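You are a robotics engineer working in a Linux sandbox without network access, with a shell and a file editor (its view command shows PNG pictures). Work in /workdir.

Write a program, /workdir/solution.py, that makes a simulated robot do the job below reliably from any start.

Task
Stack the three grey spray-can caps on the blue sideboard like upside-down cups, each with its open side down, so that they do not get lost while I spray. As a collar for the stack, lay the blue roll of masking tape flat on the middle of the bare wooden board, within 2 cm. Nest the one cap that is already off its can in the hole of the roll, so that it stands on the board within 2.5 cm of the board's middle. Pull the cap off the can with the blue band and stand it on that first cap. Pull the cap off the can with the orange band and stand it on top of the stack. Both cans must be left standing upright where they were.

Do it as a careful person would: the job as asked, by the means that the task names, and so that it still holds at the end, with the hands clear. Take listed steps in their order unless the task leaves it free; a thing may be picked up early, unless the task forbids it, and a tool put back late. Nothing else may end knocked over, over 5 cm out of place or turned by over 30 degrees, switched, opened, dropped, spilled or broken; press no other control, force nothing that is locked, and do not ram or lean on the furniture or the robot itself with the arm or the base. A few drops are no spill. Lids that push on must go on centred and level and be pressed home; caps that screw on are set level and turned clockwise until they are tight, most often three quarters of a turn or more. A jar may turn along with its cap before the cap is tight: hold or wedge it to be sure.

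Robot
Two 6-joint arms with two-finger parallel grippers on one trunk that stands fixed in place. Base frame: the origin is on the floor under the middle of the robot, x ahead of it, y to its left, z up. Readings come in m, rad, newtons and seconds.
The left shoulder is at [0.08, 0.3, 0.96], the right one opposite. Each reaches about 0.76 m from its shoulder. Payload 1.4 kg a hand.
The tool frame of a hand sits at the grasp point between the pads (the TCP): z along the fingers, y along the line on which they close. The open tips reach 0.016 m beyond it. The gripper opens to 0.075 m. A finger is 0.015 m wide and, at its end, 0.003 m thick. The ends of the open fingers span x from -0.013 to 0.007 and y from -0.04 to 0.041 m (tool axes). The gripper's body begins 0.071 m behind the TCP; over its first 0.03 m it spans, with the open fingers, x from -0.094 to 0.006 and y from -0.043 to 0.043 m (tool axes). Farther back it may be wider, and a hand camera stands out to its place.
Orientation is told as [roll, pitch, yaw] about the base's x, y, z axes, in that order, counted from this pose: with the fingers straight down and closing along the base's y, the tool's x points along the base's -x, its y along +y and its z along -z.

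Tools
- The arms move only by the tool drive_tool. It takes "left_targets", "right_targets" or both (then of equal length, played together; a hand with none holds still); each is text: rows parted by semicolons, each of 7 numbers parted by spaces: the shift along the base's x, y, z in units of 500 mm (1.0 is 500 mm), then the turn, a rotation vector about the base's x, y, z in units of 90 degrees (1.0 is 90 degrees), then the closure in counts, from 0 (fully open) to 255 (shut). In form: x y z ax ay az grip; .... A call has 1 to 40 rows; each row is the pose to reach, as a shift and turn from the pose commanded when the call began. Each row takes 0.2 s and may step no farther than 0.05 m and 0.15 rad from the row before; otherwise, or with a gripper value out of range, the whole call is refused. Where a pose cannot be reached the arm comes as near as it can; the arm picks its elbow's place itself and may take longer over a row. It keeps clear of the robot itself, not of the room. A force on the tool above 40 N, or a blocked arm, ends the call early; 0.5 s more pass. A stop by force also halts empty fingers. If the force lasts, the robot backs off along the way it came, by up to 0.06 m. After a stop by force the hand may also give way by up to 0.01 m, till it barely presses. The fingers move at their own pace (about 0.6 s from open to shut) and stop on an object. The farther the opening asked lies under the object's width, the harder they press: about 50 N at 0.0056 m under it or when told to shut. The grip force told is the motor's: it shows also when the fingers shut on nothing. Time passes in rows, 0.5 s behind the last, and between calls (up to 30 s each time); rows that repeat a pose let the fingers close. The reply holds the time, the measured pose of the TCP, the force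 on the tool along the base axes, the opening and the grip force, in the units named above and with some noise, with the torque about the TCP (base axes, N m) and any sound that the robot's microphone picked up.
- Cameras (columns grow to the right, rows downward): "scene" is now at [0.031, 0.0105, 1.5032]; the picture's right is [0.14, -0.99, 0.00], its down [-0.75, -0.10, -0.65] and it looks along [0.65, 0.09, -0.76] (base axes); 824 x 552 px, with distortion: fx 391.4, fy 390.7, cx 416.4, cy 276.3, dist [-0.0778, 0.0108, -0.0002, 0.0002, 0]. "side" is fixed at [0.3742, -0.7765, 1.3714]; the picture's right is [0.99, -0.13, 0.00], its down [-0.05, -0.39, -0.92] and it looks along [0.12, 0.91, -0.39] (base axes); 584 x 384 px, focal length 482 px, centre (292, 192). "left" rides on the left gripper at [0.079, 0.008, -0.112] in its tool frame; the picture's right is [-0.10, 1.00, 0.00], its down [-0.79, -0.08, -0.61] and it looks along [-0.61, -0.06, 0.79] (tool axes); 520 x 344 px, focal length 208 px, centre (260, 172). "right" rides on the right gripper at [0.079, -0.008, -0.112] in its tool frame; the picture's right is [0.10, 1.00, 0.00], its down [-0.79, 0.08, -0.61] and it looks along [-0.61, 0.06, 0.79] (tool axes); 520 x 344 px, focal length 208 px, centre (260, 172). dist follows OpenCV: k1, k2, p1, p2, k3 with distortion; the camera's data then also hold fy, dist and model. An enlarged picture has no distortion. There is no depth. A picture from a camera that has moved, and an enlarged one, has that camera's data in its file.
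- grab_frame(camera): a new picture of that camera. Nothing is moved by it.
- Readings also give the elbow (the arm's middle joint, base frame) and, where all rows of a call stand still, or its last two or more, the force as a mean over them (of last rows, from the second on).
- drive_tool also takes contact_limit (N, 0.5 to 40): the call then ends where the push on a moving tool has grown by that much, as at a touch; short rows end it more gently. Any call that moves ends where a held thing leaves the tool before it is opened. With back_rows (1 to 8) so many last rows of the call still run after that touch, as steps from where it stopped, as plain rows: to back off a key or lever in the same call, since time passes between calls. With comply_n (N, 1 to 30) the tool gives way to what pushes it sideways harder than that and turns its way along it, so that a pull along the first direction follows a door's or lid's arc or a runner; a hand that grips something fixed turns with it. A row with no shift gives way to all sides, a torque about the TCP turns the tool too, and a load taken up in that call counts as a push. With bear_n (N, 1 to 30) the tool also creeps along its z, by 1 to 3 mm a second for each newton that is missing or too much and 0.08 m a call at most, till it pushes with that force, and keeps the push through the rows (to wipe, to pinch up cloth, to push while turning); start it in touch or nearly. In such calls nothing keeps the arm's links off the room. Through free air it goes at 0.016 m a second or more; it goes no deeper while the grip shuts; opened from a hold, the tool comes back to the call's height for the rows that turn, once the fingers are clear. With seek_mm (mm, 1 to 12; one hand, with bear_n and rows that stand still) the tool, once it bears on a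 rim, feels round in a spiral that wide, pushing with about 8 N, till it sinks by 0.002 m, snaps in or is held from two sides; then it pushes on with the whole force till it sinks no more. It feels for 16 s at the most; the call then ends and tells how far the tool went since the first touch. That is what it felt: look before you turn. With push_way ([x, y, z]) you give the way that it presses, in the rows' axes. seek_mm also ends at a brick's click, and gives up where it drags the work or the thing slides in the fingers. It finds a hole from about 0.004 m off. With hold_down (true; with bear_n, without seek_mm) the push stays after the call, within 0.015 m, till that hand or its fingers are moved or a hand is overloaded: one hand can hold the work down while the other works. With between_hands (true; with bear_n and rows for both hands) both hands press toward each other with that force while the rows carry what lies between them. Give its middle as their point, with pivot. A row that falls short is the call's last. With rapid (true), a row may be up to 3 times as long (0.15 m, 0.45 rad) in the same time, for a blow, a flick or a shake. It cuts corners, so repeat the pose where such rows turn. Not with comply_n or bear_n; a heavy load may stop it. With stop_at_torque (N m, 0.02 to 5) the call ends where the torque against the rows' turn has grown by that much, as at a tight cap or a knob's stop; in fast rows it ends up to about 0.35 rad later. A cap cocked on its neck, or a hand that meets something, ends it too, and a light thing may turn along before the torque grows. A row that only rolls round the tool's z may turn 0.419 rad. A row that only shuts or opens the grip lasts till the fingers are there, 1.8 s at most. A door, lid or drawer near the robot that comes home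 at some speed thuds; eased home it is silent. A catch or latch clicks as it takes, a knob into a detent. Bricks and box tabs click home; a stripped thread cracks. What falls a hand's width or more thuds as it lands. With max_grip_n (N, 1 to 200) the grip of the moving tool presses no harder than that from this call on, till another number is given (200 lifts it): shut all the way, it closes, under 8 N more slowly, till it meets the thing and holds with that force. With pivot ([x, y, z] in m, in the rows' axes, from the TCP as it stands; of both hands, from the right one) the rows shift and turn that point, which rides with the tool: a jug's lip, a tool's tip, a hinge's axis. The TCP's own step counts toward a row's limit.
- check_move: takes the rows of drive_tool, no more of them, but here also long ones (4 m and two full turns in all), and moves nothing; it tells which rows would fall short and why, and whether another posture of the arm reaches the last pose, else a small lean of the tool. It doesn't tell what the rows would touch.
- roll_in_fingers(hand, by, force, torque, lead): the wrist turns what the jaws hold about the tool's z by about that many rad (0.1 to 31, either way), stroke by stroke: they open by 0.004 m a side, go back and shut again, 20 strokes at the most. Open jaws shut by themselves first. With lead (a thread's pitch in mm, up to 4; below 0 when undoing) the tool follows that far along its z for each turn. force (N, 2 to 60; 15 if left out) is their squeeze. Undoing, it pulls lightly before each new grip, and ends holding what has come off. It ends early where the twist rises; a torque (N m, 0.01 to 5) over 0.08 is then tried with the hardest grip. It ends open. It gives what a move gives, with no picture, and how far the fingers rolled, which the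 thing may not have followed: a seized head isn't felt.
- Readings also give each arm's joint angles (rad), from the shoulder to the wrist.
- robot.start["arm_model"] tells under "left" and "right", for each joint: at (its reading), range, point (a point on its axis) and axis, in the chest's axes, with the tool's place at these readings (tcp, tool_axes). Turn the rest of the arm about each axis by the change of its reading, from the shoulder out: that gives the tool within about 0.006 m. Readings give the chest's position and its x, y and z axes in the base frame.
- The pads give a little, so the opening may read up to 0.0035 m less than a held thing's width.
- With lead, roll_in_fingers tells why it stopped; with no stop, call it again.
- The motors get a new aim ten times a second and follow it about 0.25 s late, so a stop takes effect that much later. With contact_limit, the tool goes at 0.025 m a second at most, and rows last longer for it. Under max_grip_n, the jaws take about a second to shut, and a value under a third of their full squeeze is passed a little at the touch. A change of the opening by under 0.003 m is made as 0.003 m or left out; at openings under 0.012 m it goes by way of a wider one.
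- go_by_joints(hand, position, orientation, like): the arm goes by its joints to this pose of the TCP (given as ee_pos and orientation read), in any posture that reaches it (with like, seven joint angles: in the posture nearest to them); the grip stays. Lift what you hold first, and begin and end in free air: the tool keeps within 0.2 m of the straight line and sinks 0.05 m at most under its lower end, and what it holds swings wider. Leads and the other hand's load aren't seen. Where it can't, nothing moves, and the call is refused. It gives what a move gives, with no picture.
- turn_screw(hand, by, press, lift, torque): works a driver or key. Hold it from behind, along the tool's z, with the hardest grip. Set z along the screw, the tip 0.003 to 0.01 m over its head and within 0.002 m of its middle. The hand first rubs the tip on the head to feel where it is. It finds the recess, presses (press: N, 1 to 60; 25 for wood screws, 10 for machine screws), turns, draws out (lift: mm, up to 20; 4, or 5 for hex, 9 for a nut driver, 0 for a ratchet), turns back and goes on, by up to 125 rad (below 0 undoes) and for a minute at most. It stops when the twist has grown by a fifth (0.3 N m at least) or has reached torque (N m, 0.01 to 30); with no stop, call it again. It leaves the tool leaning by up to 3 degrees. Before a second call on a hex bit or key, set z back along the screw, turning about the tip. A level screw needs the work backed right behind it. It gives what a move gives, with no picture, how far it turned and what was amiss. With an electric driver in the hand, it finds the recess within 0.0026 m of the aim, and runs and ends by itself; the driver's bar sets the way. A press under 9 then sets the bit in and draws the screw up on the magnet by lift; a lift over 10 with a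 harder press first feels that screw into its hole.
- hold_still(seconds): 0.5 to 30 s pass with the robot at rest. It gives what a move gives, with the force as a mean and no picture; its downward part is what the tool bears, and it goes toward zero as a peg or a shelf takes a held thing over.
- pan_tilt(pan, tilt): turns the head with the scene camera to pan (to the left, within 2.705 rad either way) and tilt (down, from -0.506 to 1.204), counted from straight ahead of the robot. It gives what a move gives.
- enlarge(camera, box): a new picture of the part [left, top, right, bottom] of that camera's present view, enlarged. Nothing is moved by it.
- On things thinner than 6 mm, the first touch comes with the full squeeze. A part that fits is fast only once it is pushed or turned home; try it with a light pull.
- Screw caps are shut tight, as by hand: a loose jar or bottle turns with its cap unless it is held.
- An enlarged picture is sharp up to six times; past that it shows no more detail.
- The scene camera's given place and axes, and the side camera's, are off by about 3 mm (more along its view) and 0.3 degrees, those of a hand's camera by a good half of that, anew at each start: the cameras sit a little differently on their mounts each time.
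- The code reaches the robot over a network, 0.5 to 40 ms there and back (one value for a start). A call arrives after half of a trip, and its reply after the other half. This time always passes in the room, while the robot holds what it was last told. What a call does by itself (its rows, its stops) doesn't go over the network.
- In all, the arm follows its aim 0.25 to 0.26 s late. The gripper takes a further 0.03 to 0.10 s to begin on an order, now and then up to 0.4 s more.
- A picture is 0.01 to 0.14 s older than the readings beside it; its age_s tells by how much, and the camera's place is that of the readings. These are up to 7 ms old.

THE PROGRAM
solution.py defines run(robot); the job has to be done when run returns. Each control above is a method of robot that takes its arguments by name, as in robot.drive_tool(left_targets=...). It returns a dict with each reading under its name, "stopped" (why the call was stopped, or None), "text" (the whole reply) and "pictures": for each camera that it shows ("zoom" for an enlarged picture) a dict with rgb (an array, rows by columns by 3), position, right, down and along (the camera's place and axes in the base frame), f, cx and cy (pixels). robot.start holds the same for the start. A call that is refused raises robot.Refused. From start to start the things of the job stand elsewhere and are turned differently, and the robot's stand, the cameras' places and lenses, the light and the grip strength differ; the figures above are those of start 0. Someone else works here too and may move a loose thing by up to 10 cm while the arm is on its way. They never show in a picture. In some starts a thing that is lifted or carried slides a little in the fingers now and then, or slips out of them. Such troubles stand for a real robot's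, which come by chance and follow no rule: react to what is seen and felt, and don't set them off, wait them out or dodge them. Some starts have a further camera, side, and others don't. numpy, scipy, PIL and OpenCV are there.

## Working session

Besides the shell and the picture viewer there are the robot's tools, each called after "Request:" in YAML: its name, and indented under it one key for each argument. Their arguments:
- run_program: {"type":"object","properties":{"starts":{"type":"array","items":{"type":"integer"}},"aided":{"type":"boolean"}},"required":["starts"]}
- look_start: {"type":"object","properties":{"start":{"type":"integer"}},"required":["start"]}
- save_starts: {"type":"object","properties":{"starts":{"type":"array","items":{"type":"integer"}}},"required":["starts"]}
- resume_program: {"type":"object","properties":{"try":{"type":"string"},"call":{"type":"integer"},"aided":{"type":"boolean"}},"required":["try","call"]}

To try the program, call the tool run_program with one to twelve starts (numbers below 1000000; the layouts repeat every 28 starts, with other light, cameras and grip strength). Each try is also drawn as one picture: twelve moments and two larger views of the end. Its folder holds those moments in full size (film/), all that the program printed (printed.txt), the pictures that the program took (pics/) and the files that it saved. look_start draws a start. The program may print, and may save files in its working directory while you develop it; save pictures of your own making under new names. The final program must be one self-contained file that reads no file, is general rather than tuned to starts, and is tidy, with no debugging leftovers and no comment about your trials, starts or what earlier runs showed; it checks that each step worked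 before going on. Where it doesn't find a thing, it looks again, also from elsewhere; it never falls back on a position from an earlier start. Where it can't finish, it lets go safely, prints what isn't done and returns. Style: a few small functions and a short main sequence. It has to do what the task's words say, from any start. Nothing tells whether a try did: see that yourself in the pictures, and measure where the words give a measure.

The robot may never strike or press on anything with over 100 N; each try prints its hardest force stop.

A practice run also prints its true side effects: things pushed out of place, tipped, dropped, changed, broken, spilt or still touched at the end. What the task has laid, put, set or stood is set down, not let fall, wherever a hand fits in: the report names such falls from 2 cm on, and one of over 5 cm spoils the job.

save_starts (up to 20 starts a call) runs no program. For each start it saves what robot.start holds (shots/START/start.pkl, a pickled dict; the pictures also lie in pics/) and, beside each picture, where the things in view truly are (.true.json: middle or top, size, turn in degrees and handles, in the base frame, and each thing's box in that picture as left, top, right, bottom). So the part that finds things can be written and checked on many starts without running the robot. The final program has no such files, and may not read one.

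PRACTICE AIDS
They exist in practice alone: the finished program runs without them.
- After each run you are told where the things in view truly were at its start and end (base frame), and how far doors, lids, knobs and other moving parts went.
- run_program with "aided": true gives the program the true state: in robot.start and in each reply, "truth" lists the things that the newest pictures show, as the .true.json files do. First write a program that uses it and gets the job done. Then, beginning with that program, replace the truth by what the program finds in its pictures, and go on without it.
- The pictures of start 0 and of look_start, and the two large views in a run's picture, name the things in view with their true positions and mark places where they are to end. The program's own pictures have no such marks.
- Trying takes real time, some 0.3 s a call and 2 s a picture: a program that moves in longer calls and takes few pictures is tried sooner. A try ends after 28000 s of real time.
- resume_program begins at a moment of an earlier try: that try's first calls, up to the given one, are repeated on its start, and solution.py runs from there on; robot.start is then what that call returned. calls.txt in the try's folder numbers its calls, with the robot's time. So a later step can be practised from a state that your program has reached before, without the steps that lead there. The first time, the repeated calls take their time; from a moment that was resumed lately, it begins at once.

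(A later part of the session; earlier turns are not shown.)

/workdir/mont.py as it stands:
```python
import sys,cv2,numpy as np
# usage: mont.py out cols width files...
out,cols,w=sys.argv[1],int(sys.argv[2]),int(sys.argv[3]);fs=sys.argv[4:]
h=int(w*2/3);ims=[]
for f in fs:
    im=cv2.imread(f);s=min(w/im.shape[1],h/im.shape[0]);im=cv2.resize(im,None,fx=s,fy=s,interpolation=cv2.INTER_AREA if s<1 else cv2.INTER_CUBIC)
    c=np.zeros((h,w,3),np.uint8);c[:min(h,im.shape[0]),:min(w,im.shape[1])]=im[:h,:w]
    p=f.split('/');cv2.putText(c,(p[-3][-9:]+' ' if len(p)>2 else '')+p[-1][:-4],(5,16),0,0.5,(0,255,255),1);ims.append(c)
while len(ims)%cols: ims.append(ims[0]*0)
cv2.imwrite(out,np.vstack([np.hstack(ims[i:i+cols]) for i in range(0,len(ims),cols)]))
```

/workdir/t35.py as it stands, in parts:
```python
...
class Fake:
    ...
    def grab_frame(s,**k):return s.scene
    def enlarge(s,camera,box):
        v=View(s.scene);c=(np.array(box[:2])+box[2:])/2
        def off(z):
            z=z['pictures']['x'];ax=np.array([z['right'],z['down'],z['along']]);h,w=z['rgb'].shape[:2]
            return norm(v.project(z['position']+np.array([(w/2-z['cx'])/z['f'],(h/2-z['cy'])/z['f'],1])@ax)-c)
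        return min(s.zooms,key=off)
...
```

```bash
cd /workdir && cat parts/a_geo.py parts/b_vision.py
```

```text
from contextlib import suppress
from itertools import product

import cv2
import numpy as np
from scipy.spatial.transform import Rotation

UP = np.array([0.0, 0.0, 1.0])
TABLE = 0.80
CAP_R, CAP_H = 0.033, 0.0512
CAN_RIM, CAN_H = 0.1474, 0.179
TAPE_R, TAPE_H = 0.056, 0.025
BOARD_HALF, BOARD_H = np.array([0.095, 0.065]), 0.018
OPEN = 0.075


class Trouble(Exception):
    """A step did not go as planned."""


# ---------------------------------------------------------------- geometry

def norm(v):
    return np.linalg.norm(v, axis=-1)


def unit(v):
    return v / np.maximum(norm(v), 1e-9)[..., None]


def dot(a, b):
    return (a * b).sum(-1, keepdims=True)


def flat(v):
    return v * np.array([1.0, 1.0, 0.0])


def clipped(v, most):
    return unit(v) * min(norm(v), most)


def turn(vector):
    return Rotation.from_rotvec(vector.reshape(-1, 3)).as_matrix().reshape(vector.shape + (3,))


def rotvec(matrix):
    return Rotation.from_matrix(matrix).as_rotvec()


def swing(a, b):
    """The least turn that takes the direction a to b."""
    axis = np.cross(a, b)
    return turn(unit(axis) * np.arctan2(norm(axis), a @ b))


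def tool_axes(yaw, tilt):
    """Tool axes (columns): fingers close level, point along yaw, raised from straight down by tilt."""
    yaw, tilt = np.broadcast_arrays(yaw, tilt)
    c, s, ct, st = np.cos(yaw), np.sin(yaw), np.cos(tilt), np.sin(tilt)
    return np.stack([np.stack([-c * ct, -s * ct, -st], -1), np.stack([-s, c, 0 * c], -1),
                     np.stack([c * st, s * st, -ct], -1)], -1)


class Pose:
    """A place and three axes; the arrays may hold many poses."""

    def __init__(self, p=(0, 0, 0), R=np.eye(3)):
        self.p, self.R = np.asarray(p, float), R

    def __mul__(self, other):
        return Pose(self.p + (self.R @ other.p[..., None])[..., 0], self.R @ other.R)

    def __add__(self, shift):
        return Pose(self.p + shift, self.R)

    def __getitem__(self, i):
        return Pose(self.p[i], self.R[i])

    def inverse(self):
        return Pose(-self.R.T @ self.p, self.R.T)

    def apply(self, points):
        return self.p[..., None, :] + points @ np.swapaxes(self.R, -1, -2)

    def toward(self, other, shares):
        shares = np.asarray(shares)[:, None]
        return Pose(self.p + shares * (other.p - self.p), turn(shares * rotvec(other.R @ self.R.T)) @ self.R)


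def ring(radius, height, n=72):
    a = np.arange(n) * 2 * np.pi / n
    return np.c_[radius * np.cos(a), radius * np.sin(a), np.full(n, height)]


def lathe(profile):
    return np.vstack([ring(radius, height) for radius, height in profile])


# ---------------------------------------------------------------- seeing

class Shape:
    """A convex body over its foot, with circles round its side (belts) and on its top (crowns), or a set of wires.

    Only what lies between the heights shown counts; collar is where the roll lies round or under a cap."""

    def __init__(self, hull, belts=(), crowns=(), wires=(), shown=(-1, 1), collar=None):
        self.hull, self.belts, self.crowns, self.wires = hull, belts, crowns, wires
        self.shown, self.collar = shown, collar
        self.radius, self.height = norm(hull[:, :2]).max(), hull[:, 2].max()
        self.middle = np.clip(shown, 0, self.height).mean() * UP

    def post(self, foot):
        """The body as an upright cylinder: x, y, radius and top."""
        return np.array([[*foot[:2], self.radius, foot[2] + self.height]])

    def bottom(self, pose):
        return pose.apply(self.hull)[:, 2].min()

    def hides(self, points, eye):
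        """Which points lie in or behind the body, taken as a round post; all are counted from its foot."""
        rays = points - eye
        enter = np.maximum((self.height - eye[2]) / np.minimum(rays[:, 2:], -1e-6), 0)
        nearest = np.clip(-dot(flat(rays), eye) / dot(flat(rays), rays), enter, 1)
        return (enter[:, 0] < 1) & (norm(flat(eye + nearest * rays)) < self.radius + 0.002)


CAP_PROFILE = [(0.0327, 0)] + [(0.0276 + 0.0046 * np.cos(a), CAP_H - 0.0046 * (1 - np.sin(a)))
                               for a in np.radians([0, 30, 60, 90])]
CAP = Shape(lathe(CAP_PROFILE))
CAP_TOP = Shape(CAP.hull, shown=(0.012, 1))
CAN = Shape(lathe([(0.0325, 0)] + [(r, z + CAN_RIM) for r, z in CAP_PROFILE]), belts=[(0.0327, CAN_RIM)])
BARE_CAN = Shape(lathe([(0.0325, 0), (0.0325, CAN_RIM), (0.008, CAN_H)]))
CAN_BODY = Shape(CAN.hull, shown=(-1, CAN_RIM - 0.004))
CAN_TOP = Shape(CAN.hull, CAN.belts, shown=(CAN_RIM - 0.01, 1))
BARE_TOP = Shape(lathe([(0.0325, 0), (0.0325, CAN_RIM)]), shown=(CAN_RIM - 0.05, 1))
CANS = (CAN, BARE_CAN)
TAPE = Shape(lathe([(TAPE_R, 0), (TAPE_R, TAPE_H)]), crowns=[(0.041, TAPE_H)])
BOARD = Shape(np.array([[*(BOARD_HALF * (x, y)), z] for x in (-1, 1) for y in (-1, 1) for z in (0, BOARD_H)]))
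FINGER_EDGES = [[(-0.0371, 0, -0.03), (-0.0135, 0, 0.006)], [(0.0075, 0.0019, 0.013), (0.0075, 0.0053, -0.006)],
                [(0.0075, 0.0077, -0.016), (0.0075, 0.0178, -0.04)]]
FINGER_WIRES = [np.add(edge, [0, OPEN / 2, 0]) * [1, way, 1] for edge in FINGER_EDGES for way in (-1, 1)]
FINGERS = Shape(np.vstack(FINGER_WIRES), wires=FINGER_WIRES)


class View:
    """A picture with its camera; moved is a known correction of the camera's place."""

    def __init__(self, reply, moved=Pose()):
        picture, = reply["pictures"].values()
        axes = np.array([picture["right"], picture["down"], picture["along"]], float).T
        self.camera = moved * Pose(picture["position"], axes)
        self.f = np.array([picture["f"], picture.get("fy", picture["f"])])
        self.centre = np.array([picture["cx"], picture["cy"]])
        self.dist = picture.get("dist", np.zeros(5))
        self.rgb = np.asarray(picture["rgb"])
        self.size = np.array(self.rgb.shape[1::-1])
        lab = cv2.cvtColor(self.rgb.astype(np.float32) / 255, cv2.COLOR_RGB2Lab)
        self.lab = cv2.GaussianBlur(lab * np.float32([1, 2, 2]), (0, 0), 1.0)
        self.screens = []

    def project(self, points):
        d = (points - self.camera.p) @ self.camera.R
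        q = np.clip(d[..., :2] / np.maximum(d[..., 2:], 0.01), -4, 4)
        r2 = np.minimum(dot(q, q), 2.5)
        return q * (1 + self.dist[0] * r2 + self.dist[1] * r2 ** 2) * self.f + self.centre

    def read(self, image, pixels):
        """Values of an image of this view's size at any array of pixels."""
        at = (pixels - 0.5).astype(np.float32).reshape(-1, pixels.shape[-2], 2)
        values = np.concatenate([cv2.remap(image, at[i:i + 30000], None, cv2.INTER_LINEAR,
                                           borderMode=cv2.BORDER_REPLICATE) for i in range(0, len(at), 30000)])
        return values.reshape(pixels.shape[:-1] + image.shape[2:])

    def lightness(self, points, percentiles=50):
        return np.percentile(self.read(self.lab, self.project(points))[:, 0], percentiles)

    def silhouette(self, points, grow=2):
        mask = np.zeros(self.rgb.shape[:2], np.uint8)
        cv2.fillConvexPoly(mask, cv2.convexHull(self.project(points).astype(np.int32)), 1)
        return cv2.dilate(mask, np.ones((2 * grow + 1,) * 2, np.uint8))

    def screen(self, corners, covers=lambda points: True):
        """Notes a convex body that hides what it overlaps in the picture."""
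        mask = self.silhouette(corners)
        self.screens.append(lambda points: (self.read(mask, self.project(points)) > 0) & covers(points))

    def screen_by(self, shape, pose):
        """Notes an upright round thing, which hides what lies in it or behind it."""
        self.screens.append(lambda points: shape.hides(points - pose.p, self.camera.p - pose.p))

    def shows(self, points):
        pixels = self.project(points)
        seen = ((pixels > 4) & (pixels < self.size - 4)).all(-1)
        for hides in self.screens:
            seen &= ~hides(points)
        return seen

    def grain(self):
        """The direction of edges as cosine and sine of twice the angle; short where there is no edge."""
        gx, gy = (cv2.Sobel(self.lab, -1, *order) / 8 for order in ((1, 0), (0, 1)))
        xx, yy, xy = (cv2.GaussianBlur((a * b).sum(2), (0, 0), 0.8) for a, b in ((gx, gx), (gy, gy), (gx, gy)))
        return np.dstack([xx - yy, 2 * xy]) / (xx + yy + 1.0)[..., None]


def resample(view, pose, loop, step):
    """Evenly spaced points on a closed line of a body, with the line's normals in the picture."""
    loop = np.vstack([loop, loop[:1]])
    pixels = view.project(pose.apply(loop))
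    length = np.r_[0, np.cumsum(norm(np.diff(pixels, axis=0)) + 1e-9)]
    at = np.arange(step / 2, length[-1], step)
    i = np.searchsorted(length, at) - 1
    depth = np.maximum((pose.apply(loop) - view.camera.p) @ view.camera.R[:, 2], 0.01)
    a, b = (length[i + 1] - at) / depth[i], (at - length[i]) / depth[i + 1]
    points = (a[:, None] * loop[i] + b[:, None] * loop[i + 1]) / (a + b)[:, None]
    return points, unit(pixels[i + 1] - pixels[i])[:, ::-1] * [1, -1]


def outline(view, shape, pose, step=3):
    """The points of a body at which the view should show an edge, and the edge's normals."""
    eye = pose.inverse().apply(view.camera.p[None])[0]
    order = cv2.convexHull(view.project(pose.apply(shape.hull)).astype(np.float32), returnPoints=False)[:, 0]
    parts = [resample(view, pose, loop, step) for loop in shape.wires or [shape.hull[order]]]
    parts += [resample(view, pose, ring(r, z), step) for r, z in shape.crowns if eye[2] > z + 0.01]
    for r, z in shape.belts:
        points, normals = resample(view, pose, ring(r, z), step)
        near = points[:, :2] @ eye[:2] > 1.5 * r * r
        parts.append((points[near], normals[near]))
    points, normals = (np.vstack(part) for part in zip(*parts))
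    seen = view.shows(pose.apply(points)) & (points[:, 2] > shape.shown[0]) & (points[:, 2] < shape.shown[1])
    if shape.collar is None:
        return points[seen], normals[seen]
    seen &= ~TAPE.hides(points - shape.collar, eye - shape.collar)
    more, more_normals = outline(view, TAPE, pose * Pose(shape.collar), step)
    clear = ~shape.hides(more + shape.collar, eye)
    return np.vstack([points[seen], more[clear] + shape.collar]), np.vstack([normals[seen], more_normals[clear]])


def doubled(normals):
    return np.c_[normals[:, 0] ** 2 - normals[:, 1] ** 2, 2 * normals[:, 0] * normals[:, 1]]


def find_edges(view, pixels, normals, reach):
    """How far along each normal the best edge lies, and how strong it is."""
    s = np.arange(-reach - 1, reach + 1.01, 0.5)
    colours = view.read(view.lab, pixels[:, None] + s[:, None] * normals[:, None])
    slope, s = norm(colours[:, 4:] - colours[:, :-4]), s[2:-2]
    peak = np.zeros_like(slope)
    peak[:, 1:-1] = (slope[:, 1:-1] >= slope[:, :-2]) & (slope[:, 1:-1] >= slope[:, 2:])
    worth = peak * slope / (slope + 4) * np.exp(-(s / reach) ** 2)
    k, i = np.clip(worth.argmax(1), 1, len(s) - 2), np.arange(len(pixels))
    a, b, c = slope[i, k - 1], slope[i, k], slope[i, k + 1]
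    return s[k] + 0.25 * np.clip((a - c) / np.minimum(a - 2 * b + c, -1e-6), -2, 2), b * peak[i, k]


def nudge(shape, pose, change):
    """The pose after a shift and a turn about the body's middle."""
    R = turn(change[3:]) @ pose.R
    return Pose(pose.p + change[:3] + (pose.R - R) @ shape.middle, R)


def refine(view, shape, guess, doubt, shift):
    """Draws the shifted outline onto the nearest edges; doubt is how unsure each of the six freedoms is."""
    change = np.r_[shift, 0, 0, 0] / doubt
    for reach in (6, 5, 4, 3, 3, 2, 2):
        points, normals = outline(view, shape, nudge(shape, guess, change * doubt))
        if len(points) < 20:
            break

        def along_normals(x):
            return dot(view.project(nudge(shape, guess, x * doubt).apply(points)), normals)[:, 0]

        pixels = view.project(nudge(shape, guess, change * doubt).apply(points))
        gaps, strength = find_edges(view, pixels, normals, reach)
        J = np.array([(along_normals(change + 0.01 * e) - along_normals(change)) / 0.01 for e in np.eye(6)]).T
        step = np.zeros(6)
        for _ in range(4):
            weight = strength ** 2 / (strength ** 2 + 6) / (1 + ((gaps - J @ step) / (reach / 4)) ** 2)
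            step = np.linalg.solve(J.T @ (J * weight[:, None]) + np.eye(6), J.T @ (weight * gaps) - change)
        change += step
    return nudge(shape, guess, change * doubt)


def agreement(view, shape, pose, grain):
    """The share of the outline that lies on edges of the right direction."""
    points, normals = outline(view, shape, pose)
    if len(points) < 30:
        return 0.0
    pixels = view.project(pose.apply(points))
    gaps, strength = find_edges(view, pixels, normals, 3)
    parallel = dot(view.read(grain, pixels), doubled(normals))[:, 0]
    return np.mean((abs(gaps) < 1.2) & (strength > 1.5) & (parallel > 0.25))


def fit(view, shape, guess, doubt, shifts=np.zeros((1, 3))):
    """The pose of a body near a guess and how well it agrees with the picture; shifts are tried first."""
    def worth(result):
        return result[1] - 4 * norm(result[0].p - guess.p)

    grain = view.grain()
    points, normals = outline(view, shape, guess, step=6)
    if len(points) < 15:
        return guess, 0.0
    points = guess.apply(points).astype(np.float32)
    score = np.concatenate([(view.read(grain, view.project(points + some[:, None])) * doubled(normals)).sum((1, 2))
                            for some in np.array_split(shifts, len(shifts) // 3000 + 1)])
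    score = score / len(points) - 2 * norm(shifts)
    found = []
    for _ in range(4):
        shift = shifts[score.argmax()]
        score[norm(shifts - shift) < 0.006] = -np.inf
        pose = refine(view, shape, guess, np.array(doubt), shift)
        found.append((pose, agreement(view, shape, pose, grain)))
        if worth(found[-1]) > 0.85 or np.isinf(score).all():
            break
    return max(found, key=worth)


def best_fit(fits):
    return max(fits, key=lambda result: result[1])


def lattice(axes, spans, steps):
    """Shifts within a span each way along the given axes."""
    grid = np.meshgrid(*[np.arange(-round(span / step), round(span / step) + 1) * step
                         for span, step in zip(spans, steps)])
    return np.stack(grid, -1).reshape(-1, len(spans)) @ np.array(axes, float)
```

```bash
cd /workdir && cat parts/e_plan.py; cat stub_peek.py; sed -n 200,226p runs/051_start579/calls.txt | cut -c1-260
```

```text
# ---------------------------------------------------------------- planning

def level_pose(numbers):
    """Tool poses from rows of x, y, z, yaw and tilt."""
    return Pose(numbers[..., :3], tool_axes(numbers[..., 3], numbers[..., 4]))


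def level_numbers(pose):
    ahead = np.cross(pose.R[:, 1], UP)
    return np.r_[pose.p, np.arctan2(ahead[1], ahead[0]), np.arctan2(pose.R[:, 2] @ ahead, -pose.R[2, 2])]


def heading(arm, place):
    return np.arctan2(*(place - shoulder_axis(arm.side))[1::-1])


def backed(pose, back, up):
    """The tool pose, drawn back level along its fingers and lifted."""
    return pose + (up * UP - back * np.cross(pose.R[..., 1], UP))


def crowding(gap):
    """The cost of passing something this closely."""
    return 30 * np.maximum(0.03 - gap, 0) + 200 * np.maximum(0.012 - gap, 0) + 1000 * np.maximum(-gap, 0)


def straining(slack):
    return 20 * np.maximum(0.05 - slack, 0) + 150 * np.maximum(0.028 - slack, 0) + 2000 * np.maximum(0.012 - slack, 0)


def pose_cost(arm, tool, posts, other=None, own=None):
    """How bad tool poses are for reach and room; own are posts that only the fingers may touch."""
    centres, radii, slack = arm.balls(tool)
    body, body_radii = centres[..., :-2 * len(FINGER), :], radii[:-2 * len(FINGER)]
    gaps = [gap_to_posts(centres, radii, posts), 3 * (body[..., 2] - body_radii - TABLE).min(-1)]
    if other is not None:
        gaps.append(gap_to_balls(centres, radii, *other))
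    if own is not None:
        gaps.append(gap_to_posts(body, body_radii, own) + 0.012)
    return sum(map(crowding, gaps)) + straining(slack)


class Site:
    """A place at which a hand takes or leaves a thing, with the cost of each tilt and its best yaw."""

    def __init__(self, arm, grip, foot, posts, own=None, other=None, facing=None, leeway=60, stages=None, R=np.eye(3)):
        self.grip, self.foot, self.place = grip, foot, Pose(foot, R)
        turns = np.radians(np.arange(-leeway, leeway + 1, 5))
        yaws = turns + (heading(arm, foot) if facing is None else facing)
        tool = self.place * grip.pose(yaws, grip.tilts[:, None])
        cost = np.maximum.reduce([pose_cost(arm, backed(tool, *stage), posts, other, own)
                                  for stage in [(0, 0), *(stages or grip.stages)]])
        cost += 0.4 * abs(turns - (0, 0, 0.45, -0.45)[arm.world.attempt % 4])
        self.costs, self.yaws = cost.min(1), yaws[cost.argmin(1)]

    def pose(self, choice):
        return self.place * self.grip.pose(self.yaws[choice], self.grip.tilts[choice])


def cheapest(plans):
    return min(plans, key=lambda plan: plan[0])


def agree_on(*sites):
    """The cost and the tool poses of the one tilt that suits all sites best."""
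    grip = sites[0].grip
    costs = sum(site.costs for site in sites) + 0.5 * abs(grip.tilts - grip.best_tilt)
    return costs.min(), [site.pose(costs.argmin()) for site in sites]


class Grip:
    """How a thing is held: the TCP's height over its foot and its offset from its axis, and the way in."""

    def __init__(self, height, tilts, best_tilt, stages, aside=0.0, back=0.0, force=200, width=OPEN, shut=0.0,
                 holds=(0.05, 0.07)):
        self.height, self.aside, self.back, self.stages = height, aside, back, stages
        self.tilts, self.best_tilt = np.radians(np.arange(tilts[0], tilts[1] + 1, 2)), np.radians(best_tilt)
        self.force, self.width, self.shut, self.holds = force, width, shut, holds

    def pose(self, yaw, tilt):
        R = tool_axes(yaw, tilt)
        return backed(Pose(self.aside * R[..., 1], R), self.back, self.height)


def passage_cost(arm, numbers):
    """How bad it is to pass through poses, for the arm and for what it holds."""
    tool, posts = level_pose(numbers), arm.world.posts()
    cost = pose_cost(arm, tool, posts, arm.other.balls(arm.other.pose)[:2]) + crowding(tool.p[..., 2] - TABLE - 0.02)
    if arm.held:
        load = (tool * arm.held_at).apply(ring(arm.held.radius - 0.01, 0.01, 8))
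        cost += crowding(gap_to_posts(load, 0.012, posts)) + crowding(load[..., 2].min(-1) - TABLE - 0.005)
    return cost


def improve_stops(arm, stops, random):
    """Shifts the stops between the ends of a way at random, as long as that makes it better."""
    spread = np.array([0.08, 0.08, 0.08, 0.25, 0 if arm.held else 0.15])
    for scale in (1, 1, 0.6, 0.4, 0.25, 0.15):
        ways = np.repeat(stops[None], 60, 0)
        ways[1:, 1:-1] += scale * spread * random.normal(size=(59, 2, 5)) * (random.random((59, 2, 5)) < 0.6)
        legs = np.diff(ways, axis=1)
        cost = passage_cost(arm, ways[:, :-1, None] + np.c_[0.125:1:8j] * legs[:, :, None])
        stops = ways[(norm(legs * [1, 1, 1, 0.15, 0.15]) * (1 + 10 * cost.mean(2))).sum(1).argmin()]
    return stops


def route(arm, goal, random=np.random.default_rng(0)):
    """Tool poses that lead to the goal round all things and the other arm."""
    start, end = level_numbers(arm.pose), level_numbers(goal)
    for height, share in [(0, 0.25), (0.15, 0.1), (0.06, 0.25), (0.25, 0), (0, 0.33)]:
        stops = start + np.c_[[0, share, 1 - share, 1]] * (end - start)
        stops[1:3, 2] = np.maximum(stops[1:3, 2], min(start[2], end[2]) + height)
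        stops = improve_stops(arm, stops, random)
        numbers = np.vstack([np.linspace(a, b, int(norm((b - a) * [1, 1, 1, 0.25, 0.25]) / 0.024) + 1, endpoint=False)
                             for a, b in zip(stops, stops[1:])] + [end])
        cost = passage_cost(arm, numbers)
        if cost.max() < max(cost[0], min(cost[-1], 10)) + 1.2:
            return list(level_pose(numbers[1:-1])) + [goal]
    raise Trouble(f"there is no clear way for the {arm.name} arm")


def travel(arm, goal, step=0.03):
    """Takes the hand elsewhere, where its camera's last sight no longer holds."""
    arm.correction = Pose()
    arm.follow(route(arm, goal), step)
def run(robot):
    r=robot.start
    print(r['text'][:1500])
    r=robot.grab_frame(camera='right')
    r=robot.grab_frame(camera='scene')
    t=r['truth']; t=t['things'] if isinstance(t,dict) else t
    print([(x['name'][:6],x['centre'],x['tilt']) for x in t if x['name'] in('spray can','lid')])
    robot.enlarge(camera='scene',box=[330,130,570,290])
200 263.4 s drive_tool
201 264.1 s drive_tool
202 264.8 s drive_tool
203 265.5 s drive_tool
204 265.5 s grab_frame
205 266.4 s drive_tool
206 267.1 s drive_tool
207 268.0 s drive_tool
208 268.0 s grab_frame
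209 269.6 s drive_tool
210 270.3 s drive_tool
211 271.1 s drive_tool
212 271.8 s drive_tool
213 272.5 s drive_tool
214 273.2 s drive_tool
215 273.9 s drive_tool
216 274.7 s drive_tool
217 277.0 s drive_tool
218 279.3 s drive_tool
219 281.5 s drive_tool
220 282.8 s drive_tool
221 282.9 s grab_frame
222 287.9 s drive_tool
223 288.8 s drive_tool
224 289.7 s drive_tool
225 290.9 s drive_tool
226 300.1 s drive_tool
```

```bash
cd /workdir && cat > stub_peek2.py <<'E'
import numpy as np
def run(robot):
    r=robot.start
    print(r['text'][:1800])
    print({k:v for k,v in r.items() if k not in('text','pictures','truth','arm_model')})
    for i in range(3):
        r=robot.grab_frame(camera='right')
        r=robot.grab_frame(camera='scene')
        t=r['truth']; t=t['things'] if isinstance(t,dict) else t
        print([(x['name'][:6],x['centre'],x['tilt']) for x in t if x['name'] in('spray can','lid')], r.get('right_opening'), r.get('time'))
        robot.enlarge(camera='scene',box=[330,130,570,290])
        robot.hold_still(seconds=0.5)
E
cp stub_peek2.py solution.py; ls runs | tail -20; cat runs/051_start579/printed.txt
```

```text
049_start402
050_start248
050_start257
051_start560
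051_start562
051_start565
051_start568
051_start570
051_start573
051_start576
051_start579
051_start581
051_start583
051_start584
051_start586
052_start579
053_start579
054_start579
055_start579
056_start579
Setback: the thing has turned in the right hand.
Setback: not all caps were found.
Setback: the left hand does not see the thing where it was.
Setback: the left hand does not see the thing where it was.
Setback: not all caps were found.
Setback: the left hand does not see the thing where it was.
Setback: the left hand does not see the thing where it was.
Setback: not all caps were found.
Setback: the left hand does not see the thing where it was.
The job is not done: a loose cap is not stacked.
```

Request:
resume_program:
  try: "051_start579"
  call: 220
  aided: true

```text
start 579: the program ran to its end; ended at 286 s after 12 calls; force stops 0; side effects: spray paint was pushed out of place; spray paint is still touched; spray paint/cap is still touched; picture: runs/057_start579/film.png
truly, at the start (base frame, m): masking tape middle [0.449, 0.122, 0.812], turned 170.0 degrees; bare sample board middle [0.675, 0.045, 0.809], turned -3.0 degrees; lid middle [0.46, -0.024, 0.826], turned 90.0 degrees; spray can middle [0.625, 0.198, 0.889], turned 167.0 degrees; lid middle [0.625, 0.198, 0.973], turned 167.0 degrees; spray can middle [0.41, -0.174, 0.889], turned 162.0 degrees; lid middle [0.41, -0.174, 0.973], turned 162.0 degrees; dial middle [0.47, 0.456, 0.848], turned to 0.0 degrees (shut 0.0, open 355.0); hand vacuum middle [0.57, -0.421, 0.876], turned 100.0 degrees; kitchen timer middle [0.47, 0.456, 0.817], turned 90.0 degrees; kitchen scale middle [0.66, 0.406, 0.809], turned 90.0 degrees; top sideboard drawer middle [0.524,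 -0.05, 0.63], slid to 0.0 (shut 0.0, open 0.308)
truly, at the end (base frame, m): masking tape middle [0.673, 0.042, 0.83], turned 151.0 degrees; bare sample board middle [0.675, 0.045, 0.809], turned -3.0 degrees; lid middle [0.675, 0.041, 0.844], turned 105.0 degrees; spray can middle [0.501, -0.004, 0.891], turned 99.0 degrees; lid middle [0.493, -0.012, 1.032], turned 96.0 degrees; spray can middle [0.41, -0.174, 0.889], turned 162.0 degrees; lid middle [0.41, -0.174, 0.973], turned 162.0 degrees; top sideboard drawer middle [0.524, -0.05, 0.63], slid to 0.0 (shut 0.0, open 0.308); hand vacuum power button middle [0.556, -0.342, 0.952], slid to -0.0 (shut 0.0, open 0.002); hand vacuum middle [0.57, -0.421, 0.876], turned 100.0 degrees
truly, parts that move: dial turns from 0 (shut) to 355 (open) degrees: 0 at the start, 0 to 0 on the way, 0 at the end; top sideboard drawer slides from 0 (shut) to 308 (open) mm: 0 at the start, 0 to 0 on the way, 0 at the end; hand vacuum power button slides from 0 (shut) to 2 (open) mm: -0 at the start, -0 to -0 on the way, -0 at the end
time: 283.0
left_ee_pos: [0.5034, -0.0109, 0.9089]
left_orientation: [0.187, -1.457, -1.54]
left_ft_force: [1.8, -1.5, 3.7]
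left_wrist_torque: [-0.21, 0.16, -0.05]
left_opening: 0.0645
left_grasp_force: 59.5
left_joint angles: [0.363, 0.681, 0.0, 1.923, -0.833, 0.592, -0.188]
left_elbow: [0.234, 0.2341, 1.165]
right_ee_pos: [0.4921, -0.0046, 1.0516]
right_orientation: [-0.176, -1.154, 1.634]
right_ft_force: [-7.0, -1.3, -3.3]
right_wrist_torque: [0.07, 0.01, 0.02]
right_opening: 0.0638
right_grasp_force: 59.3
right_joint angles: [0.375, 0.449, 0.0, 1.325, 0.529, 0.641, -0.702]
right_elbow: [0.185, -0.2511, 1.1981]
left joints allow a turn about the tool's z of: [1.745, -2.269]
right joints allow a turn about the tool's z of: [2.793, -1.222]
chest position: [-0.0, 0.0, 0.9599]
chest axes: [[1.0, 0.0, 0.0001], [0.0, 1.0, 0.0], [-0.0001, 0.0, 1.0]]
head pan, tilt: [-0.002, 0.899]
{'stopped': None, 'time': 283.0, 'left_ee_pos': [0.5034, -0.0109, 0.9089], 'left_orientation': [0.187, -1.457, -1.54], 'left_ft_force': [1.8, -1.5, 3.7], 'left_wrist_torque': [-0.21, 0.16, -0.05], 'left_opening': 0.0645, 'left_grasp_force': 59.5, 'left_joint angles': [0.363, 0.681, 0.0, 1.923, -0.833, 0.592, -0.188], 'left_elbow': [0.234, 0.2341, 1.165], 'right_ee_pos': [0.4921, -0.0046, 1.0516], 'right_orientation': [-0.176, -1.154, 1.634], 'right_ft_force': [-7.0, -1.3, -3.3], 'right_wrist_torque': [0.07, 0.01, 0.02], 'right_opening': 0.0638, 'right_grasp_force': 59.3, 'right_joint angles': [0.375, 0.449, 0.0, 1.325, 0.529, 0.641, -0.702], 'right_elbow': [0.185, -0.2511, 1.1981], "left joints allow a turn about the tool's z of": [1.745, -2.269], "right joints allow a turn about the tool's z of": [2.793, -1.222], 'chest position': [-0.0, 0.0, 0.9599], 'chest axes': [[1.0, 0.0, 0.0001], [0.0, 1.0, 0.0], [-0.0001, 0.0, 1.0]], 'head pan, tilt': [-0.002, 0.899]}
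[('lid', [0.675, 0.041, 0.844], 0), ('spray ', [0.501, -0.004, 0.891], 3), ('lid', [0.493, -0.012, 1.032], 9), ('spray ', [0.41, -0.174, 0.889], 0), ('lid', [0.41, -0.174, 0.973], 0)] None None
[('lid', [0.675, 0.041, 0.844], 0), ('spray ', [0.501, -0.004, 0.891], 3), ('lid', [0.493, -0.012, 1.032], 9), ('spray ', [0.41, -0.174, 0.889], 0), ('lid', [0.41, -0.174, 0.973], 0)] None None
[('lid', [0.675, 0.041, 0.844], 0), ('spray ', [0.501, -0.004, 0.891], 3), ('lid', [0.493, -0.012, 1.032], 9), ('spray ', [0.41, -0.174, 0.889], 0), ('lid', [0.41, -0.174, 0.973], 0)] None None
```

```bash
cd /workdir && sed -n 219,275p runs/051_start579/calls.txt | cut -c1-160 | tr '\n' ';'; echo; ls runs/051_start579/pics | grep png | tr '\n' ' '; ls runs/057_start579/pics | grep png
```

```text
219 281.5 s drive_tool;220 282.8 s drive_tool;221 282.9 s grab_frame;222 287.9 s drive_tool;223 288.8 s drive_tool;224 289.7 s drive_tool;225 290.9 s drive_tool;226 300.1 s drive_tool;227 300.8 s drive_tool;228 301.5 s drive_tool;229 302.3 s drive_tool;230 303.0 s drive_tool;231 303.7 s drive_tool;232 304.4 s drive_tool;233 305.2 s drive_tool;234 305.9 s drive_tool;235 306.6 s drive_tool;236 307.3 s drive_tool;237 308.1 s drive_tool;238 308.9 s drive_tool;239 309.6 s drive_tool;240 310.3 s drive_tool;241 311.0 s drive_tool;242 311.8 s drive_tool;243 312.5 s drive_tool;244 313.2 s drive_tool;245 313.9 s drive_tool;246 314.6 s drive_tool;247 315.6 s drive_tool;248 318.5 s drive_tool;249 324.3 s drive_tool;250 325.5 s drive_tool;251 328.2 s drive_tool;252 333.5 s drive_tool;253 334.7 s pan_tilt;254 334.7 s grab_frame;255 336.0 s enlarge;256 337.9 s enlarge;257 338.1 s enlarge;258 338.9 s enlarge;259 339.4 s enlarge;260 340.1 s enlarge;261 340.3 s enlarge;262 340.7 s enlarge;263 341.0 s enlarge;264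 342.6 s pan_tilt;265 342.6 s grab_frame;266 343.9 s enlarge;267 345.4 s enlarge;268 345.7 s enlarge;269 346.5 s enlarge;270 347.1 s enlarge;271 347.8 s enlarge;272 355.6 s drive_tool;273 355.6 s grab_frame;274 363.3 s drive_tool;275 364.4 s pan_tilt;
000_left.png 000_right.png 000_scene.png 000_side.png 002_left.png 003_right.png 006_scene.png 007_zoom.png 008_zoom.png 009_zoom.png 010_zoom.png 012_zoom.png 013_zoom.png 016_left.png 019_left.png 022_left.png 024_left.png 029_right.png 032_right.png 035_right.png 038_right.png 042_scene.png 043_zoom.png 044_zoom.png 045_zoom.png 046_zoom.png 047_zoom.png 049_zoom.png 051_scene.png 052_zoom.png 053_zoom.png 054_zoom.png 055_zoom.png 056_zoom.png 057_zoom.png 061_left.png 066_left.png 077_left.png 080_left.png 083_left.png 086_left.png 087_left.png 090_left.png 091_left.png 107_scene.png 108_zoom.png 109_zoom.png 110_zoom.png 111_zoom.png 112_zoom.png 113_zoom.png 116_left.png 119_left.png 125_left.png 130_left.png 132_left.png 135_left.png 137_left.png 138_left.png 141_left.png 142_left.png 145_left.png 146_left.png 160_scene.png 161_zoom.png 162_zoom.png 163_zoom.png 164_zoom.png 165_zoom.png 168_left.png 172_left.png 177_left.png 217_right.png 220_right.png 227_right.png 232_right.png 236_right.png 250_right.png 286_scene.png 287_zoom.png 288_zoom.png 289_zoom.png 290_zoom.png 291_zoom.png 292_zoom.png 293_zoom.png 294_zoom.png 295_zoom.png 297_scene.png 298_zoom.png 299_zoom.png 300_zoom.png 301_zoom.png 302_zoom.png 303_zoom.png 305_left.png 309_scene.png 310_zoom.png 311_zoom.png 312_zoom.png 313_zoom.png 314_zoom.png 315_zoom.png 317_left.png 321_scene.png 322_zoom.png 323_zoom.png 324_zoom.png 325_zoom.png 326_zoom.png 327_zoom.png 328_zoom.png 329_zoom.png 330_zoom.png 332_scene.png 333_zoom.png 334_zoom.png 335_zoom.png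 336_zoom.png 337_zoom.png 338_zoom.png 340_left.png 354_left.png 359_scene.png 360_zoom.png 361_zoom.png 362_zoom.png 363_zoom.png 364_zoom.png 365_zoom.png 367_left.png 370_scene.png 371_zoom.png 372_zoom.png 373_zoom.png 374_zoom.png 375_zoom.png 376_zoom.png 377_zoom.png 378_zoom.png 379_zoom.png 381_scene.png 382_zoom.png 383_zoom.png 384_zoom.png 385_zoom.png 386_zoom.png 387_zoom.png 389_left.png 254_right.png
255_scene.png
256_zoom.png
258_right.png
259_scene.png
260_zoom.png
262_right.png
263_scene.png
264_zoom.png
```

```bash
cd /workdir && python3 mont.py /tmp/m.png 3 520 runs/051_start579/pics/236_right.png runs/051_start579/pics/250_right.png runs/057_start579/pics/254_right.png runs/057_start579/pics/256_zoom.png runs/051_start579/pics/286_scene.png runs/051_start579/pics/294_zoom.png; cat runs/051_start579/pics/250_right.json | head -c 900
```

```text
{"position": [0.4903, -0.1283, 1.0605], "right": [-0.9803, 0.029, -0.195], "down": [-0.1935, -0.3284, 0.9245], "along": [-0.0372, 0.944, 0.3276], "f": 207.5, "cx": 260.0, "cy": 172.0, "age_s": 0.046}
```

View /tmp/m.png

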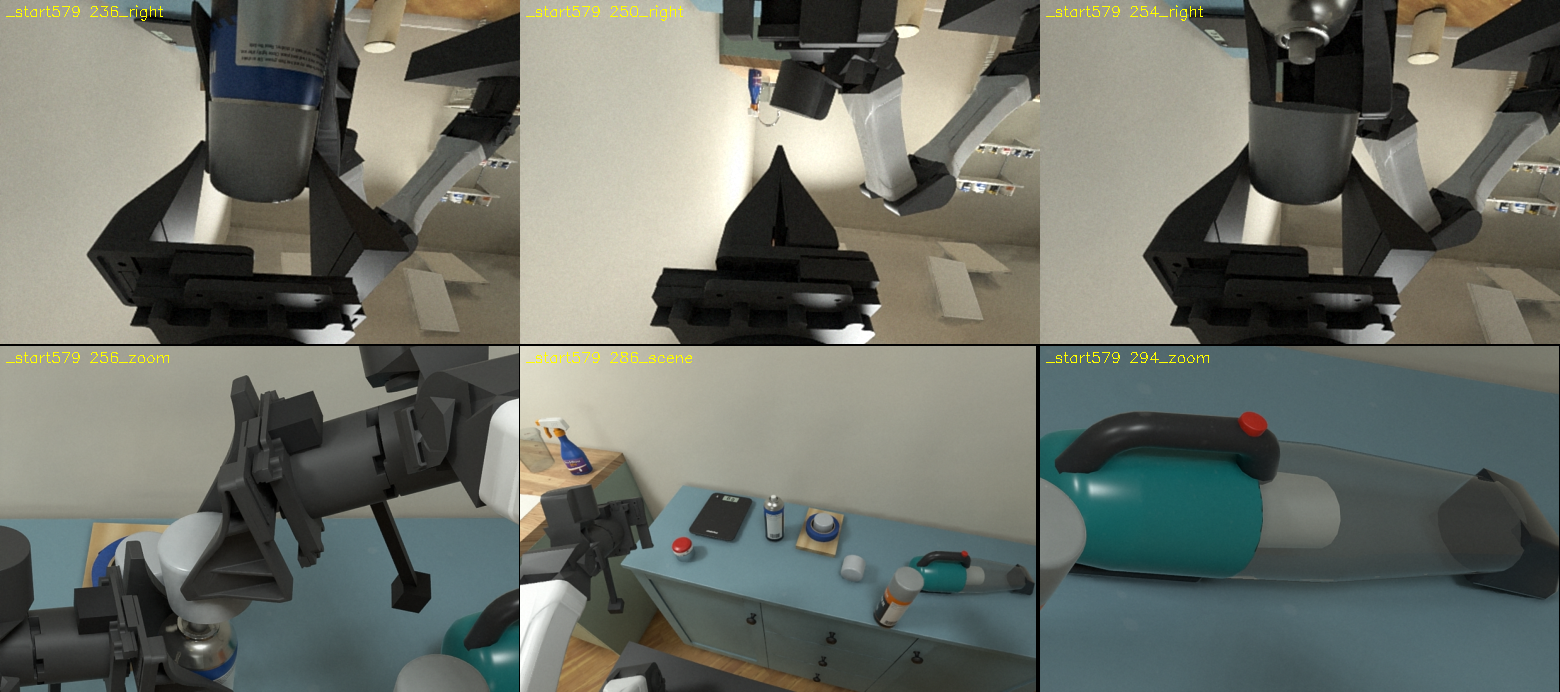

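```bash
cd /workdir && cp good_051.py solution.py && for d in runs/0[2-5]*; do if [ -f $d/printed.txt ]; then grep -H "Setback\|not done" $d/printed.txt | cut -c1-170; fi; done | awk -F: '{k=$1; sub("runs/","",k); sub("/printed.txt","",k); $1=""; print k":"$0}' | grep -v "^05[2-7]" | uniq -c | tail -150
```

```text
      1 029_start10: #689 Setback  the right arm did not get there.
      1 029_start10: #690 Setback  the right arm did not get there.
      1 029_start10: #691 Setback  the right arm did not get there.
      1 029_start10: #692 The job is not done  a loose cap is not stacked.
      1 029_start14: #266 Setback  the cap does not come off.
      1 029_start14: #371 Setback  the cap does not come off.
      1 029_start14: #471 Setback  the cap does not come off.
      1 029_start14: #580 Setback  the cap does not come off.
      1 029_start14: #704 Setback  the cap does not come off.
      1 029_start14: #809 Setback  the cap does not come off.
      1 029_start15: #309 Setback  the right arm is held up.
      1 029_start15: #354 Setback  stopped in row 2 (right hand)  the held thing left the tool; the commanded pose is now the measured o
      1 029_start15: #397 Setback  the left hand does not see what it holds.
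      1 029_start15: #490 Setback  the right hand does not see the thing where it was.
      1 029_start15: #684 Setback  the left arm does not get there.
      1 029_start15: #770 Setback  the left arm does not get there.
      1 029_start15: #843 Setback  the left arm is held up.
      1 029_start15: #845 Setback  the left arm did not get there.
      1 029_start15: #847 Setback  the left arm did not get there.
      1 029_start15: #849 Setback  the left arm did not get there.
      1 029_start15: #851 Setback  the left arm did not get there.
      1 029_start15: #853 Setback  the left arm did not get there.
      1 029_start15: #855 The job is not done  a loose cap is not stacked.
      1 029_start16: #148 Setback  the left hand does not see the thing where it was.
      1 029_start16: #484 Setback  not all caps were found.
      1 029_start16: #495 Setback  not all caps were found.
      1 029_start16: #506 Setback  not all caps were found.
      1 029_start16: #517 Setback  not all caps were found.
      1 029_start16: #528 Setback  not all caps were found.
      1 029_start16: #539 Setback  not all caps were found.
      1 029_start16: #550 Setback  not all caps were found.
      1 029_start16: #561 Setback  not all caps were found.
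      1 029_start16: #572 Setback  not all caps were found.
      1 029_start16: #572 The job is not done  the can with the orange band still has its cap.
      1 029_start5: #45 Setback  the left hand does not see the thing where it was.
      1 029_start5: #56 Setback  the left hand does not see the thing where it was.
      1 029_start5: #511 Setback  the right arm does not get there.
      1 029_start5: #577 Setback  the right hand does not see the thing where it was.
      1 029_start5: #625 Setback  the right arm is held up.
      1 029_start5: #658 Setback  the right hand does not see the thing where it was.
      1 029_start5: #715 Setback  the right hand does not see the thing where it was.
      1 029_start5: #784 Setback  the right hand does not see the thing where it was.
      1 029_start5: #835 Setback  the right arm is held up.
      1 029_start5: #878 Setback  the right hand does not see the thing where it was.
      1 029_start5: #901 Setback  not all caps were found.
      1 029_start5: #901 The job is not done  a loose cap is not stacked.
      1 029_start9: #205 Setback  the left arm is held up.
      1 029_start9: #207 Setback  stopped in row 1 (left hand)  the arm was blocked; the commanded pose is now the measured one.
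      1 029_start9: #403 Setback  the right arm did not get there.
      1 029_start9: #549 Setback  the left arm does not get there.
      1 029_start9: #654 Setback  the right arm does not get there.
      1 033_start10: #506 Setback  the left hand found nothing to stand its load on.
      1 033_start14: #219 Setback  the cap does not come off.
      1 033_start15: #57 Setback  stopped in row 5 (left hand)  the held thing left the tool; the commanded pose is now the measured on
      1 033_start15: #85 Setback  stopped in row 8 (left hand)  the held thing left the tool; the commanded pose is now the measured on
      1 033_start15: #224 Setback  stopped in row 2 (right hand)  the arm was blocked; the commanded pose is now the measured one.
      1 033_start15: #370 Setback  the right hand found nothing to stand its load on.
      1 033_start15: #430 Setback  the right hand found nothing to stand its load on.
      1 033_start15: #490 Setback  the right hand found nothing to stand its load on.
      1 033_start15: #547 Setback  the right arm did not get there.
      1 033_start15: #576 Setback  the can has slid in the fingers.
      1 033_start26: #304 Setback  stopped in row 2 (left hand)  the arm was blocked; the commanded pose is now the measured one.
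      1 033_start26: #341 Setback  stopped in row 2 (left hand)  the arm was blocked; the commanded pose is now the measured one.
      1 033_start27: #158 Setback  stopped in row 2 (right hand)  the arm was blocked; the commanded pose is now the measured one.
      1 033_start27: #188 Setback  stopped in row 2 (right hand)  the arm was blocked; the commanded pose is now the measured one.
      1 033_start27: #281 Setback  stopped in row 1 (right hand)  the arm was blocked; the commanded pose is now the measured one.
      1 033_start27: #293 Setback  the left arm did not get there.
      1 033_start27: #321 Setback  the can with the blue band was not found.
      1 033_start27: #328 Setback  the can with the blue band was not found.
      1 033_start27: #335 Setback  the can with the blue band was not found.
      1 033_start27: #342 Setback  the can with the blue band was not found.
      1 033_start27: #349 Setback  the can with the blue band was not found.
      1 033_start27: #349 The job is not done  the can with the blue band still has its cap.
      1 033_start5: #112 Setback  the right arm did not get there.
      1 033_start5: #481 Setback  it found no way there; nothing moved.
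      1 033_start5: #534 Setback  the left arm did not get there.
      1 033_start5: #569 Setback  the can has slid in the fingers.
      1 033_start5: #681 Setback  the right arm did not get there.
      1 035_start5: #541 Setback  the left hand does not see the thing where it was.
      1 035_start9: #258 Setback  the right hand does not see the thing where it was.
      1 036_start143: #199 Setback  the can has slid in the fingers.
      1 036_start147: #156 Setback  stopped in row 2 (right hand)  the arm was blocked; the commanded pose is now the measured one.
      1 036_start148: #200 Setback  stopped in row 2 (right hand)  the arm was blocked; the commanded pose is now the measured one.
      1 036_start164: #283 Setback  not all caps were found.
      1 036_start164: #290 Setback  not all caps were found.
      1 036_start164: #297 Setback  not all caps were found.
      1 036_start164: #304 Setback  not all caps were found.
      1 037_start200: Setback  the right arm did not get there.
      1 037_start200: Setback  the can has slid in the fingers.
      1 037_start214: Setback  stopped in row 2 (left hand)  the held thing left the tool; the commanded pose is now the measured one.
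      1 037_start214: Setback  stopped in row 6 (left hand)  the held thing left the tool; the commanded pose is now the measured one.
      7 037_start214: Setback  the tape was not found.
      1 037_start214: The job is not done  the roll is not on the board's middle.
      1 037_start220: Setback  the left arm did not get there.
      8 037_start220: Setback  the board was not found.
      1 037_start220: The job is not done  the can with the blue band still has its cap.
      1 038_start200: #405 Setback  the thing has turned in the left hand.
      1 038_start220: #104 Setback  stopped in row 2 (right hand)  the arm was blocked (hand on something outside); the commanded pose is
      1 038_start220: #105 Setback  stopped in row 4 (right hand)  the arm was blocked (hand on something outside); the commanded pose is
      1 038_start220: #106 Setback  stopped in row 1 (right hand)  the force on the tool passed its limit at 40 N (the readings are from 
      1 038_start220: #107 Setback  stopped in row 1 (right hand)  the force on the tool passed its limit at 40 N (the readings are from 
      1 038_start220: #108 Setback  stopped in row 1 (right hand)  the force on the tool passed its limit at 40 N (the readings are from 
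      1 038_start220: #109 Setback  stopped in row 1 (right hand)  the force on the tool passed its limit at 40 N (the readings are from 
      1 038_start220: #110 Setback  stopped in row 1 (right hand)  the force on the tool passed its limit at 40 N (the readings are from 
      1 038_start220: #111 Setback  stopped in row 1 (right hand)  the force on the tool passed its limit at 40 N (the readings are from 
      1 038_start220: #112 Setback  stopped in row 1 (right hand)  the force on the tool passed its limit at 40 N (the readings are from 
      1 038_start220: #113 The job is not done  the roll is not on the board's middle.
      1 040_start214: #233 Setback  the left hand does not see the thing where it was.
      1 040_start214: #244 Setback  the left hand does not see the thing where it was.
      1 040_start214: #303 Setback  the right hand does not see the thing where it was.
      1 040_start214: #362 Setback  the right hand does not see the thing where it was.
      1 040_start214: #426 Setback  the right hand does not see the thing where it was.
      1 040_start214: #487 Setback  the right hand does not see the thing where it was.
      1 040_start214: #560 Setback  the right hand does not see the thing where it was.
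      1 040_start214: #624 Setback  the right hand does not see the thing where it was.
      1 040_start214: #690 Setback  the right hand does not see the thing where it was.
      1 040_start214: #700 The job is not done  the can with the blue band still has its cap.
      1 041_start214: #67 Setback  stopped in row 3 (left hand)  the held thing left the tool; the commanded pose is now the measured on
      1 041_start214: #341 Setback  the right hand does not see the thing where it was.
      1 041_start229: #233 Setback  stopped in row 24 (left hand)  the held thing left the tool; the commanded pose is now the measured o
      1 041_start229: #313 Setback  stopped in row 6 (left hand)  the held thing left the tool; the commanded pose is now the measured on
      1 041_start257: #516 Setback  the left hand does not see the thing where it was.
      1 041_start257: #528 Setback  the left hand does not see the thing where it was.
      1 042_start313: Setback  stopped in row 2 (left hand)  the arm was blocked; the commanded pose is now the measured one.
      1 042_start316: Setback  stopped in row 2 (left hand)  the held thing left the tool; the commanded pose is now the measured one.
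      1 042_start316: Setback  the left arm did not get there.
      1 042_start322: Setback  stopped in row 33 (left hand)  the held thing left the tool; the commanded pose is now the measured one.
      1 042_start329: Setback  the right hand does not see the thing where it was.
      2 042_start332: Setback  stopped in row 2 (left hand)  the arm was blocked; the commanded pose is now the measured one.
      1 042_start332: Setback  stopped in row 1 (left hand)  the arm was blocked; the commanded pose is now the measured one.
      1 042_start332: Setback  stopped in row 30 (right hand)  the held thing left the tool; the commanded pose is now the measured one.
      1 042_start335: Setback  the right arm did not get there.
      1 043_start399: Setback  the left hand does not see the thing where it was.
      1 043_start402: Setback  stopped in row 3 (right hand)  the held thing left the tool; the commanded pose is now the measured one.
      1 043_start402: Setback  stopped in row 2 (right hand)  the held thing left the tool; the commanded pose is now the measured one.
      1 043_start402: Setback  the right arm did not get there.
      1 044_start402: #80 Setback  the can has slid in the fingers.
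      1 049_start150: #24 Setback  the right hand does not see the thing where it was.
      1 050_start248: #397 Setback  the cap does not sit centred and upright.
      1 050_start257: #368 Setback  the cap does not sit centred and upright.
      1 051_start570: Setback  stopped in row 8 (right hand)  the held thing left the tool; the commanded pose is now the measured one.
      1 051_start570: Setback  the can has slid in the fingers.
      1 051_start579: Setback  the thing has turned in the right hand.
      1 051_start579: Setback  not all caps were found.
      2 051_start579: Setback  the left hand does not see the thing where it was.
      1 051_start579: Setback  not all caps were found.
      2 051_start579: Setback  the left hand does not see the thing where it was.
      1 051_start579: Setback  not all caps were found.
      1 051_start579: Setback  the left hand does not see the thing where it was.
      1 051_start579: The job is not done  a loose cap is not stacked.
```

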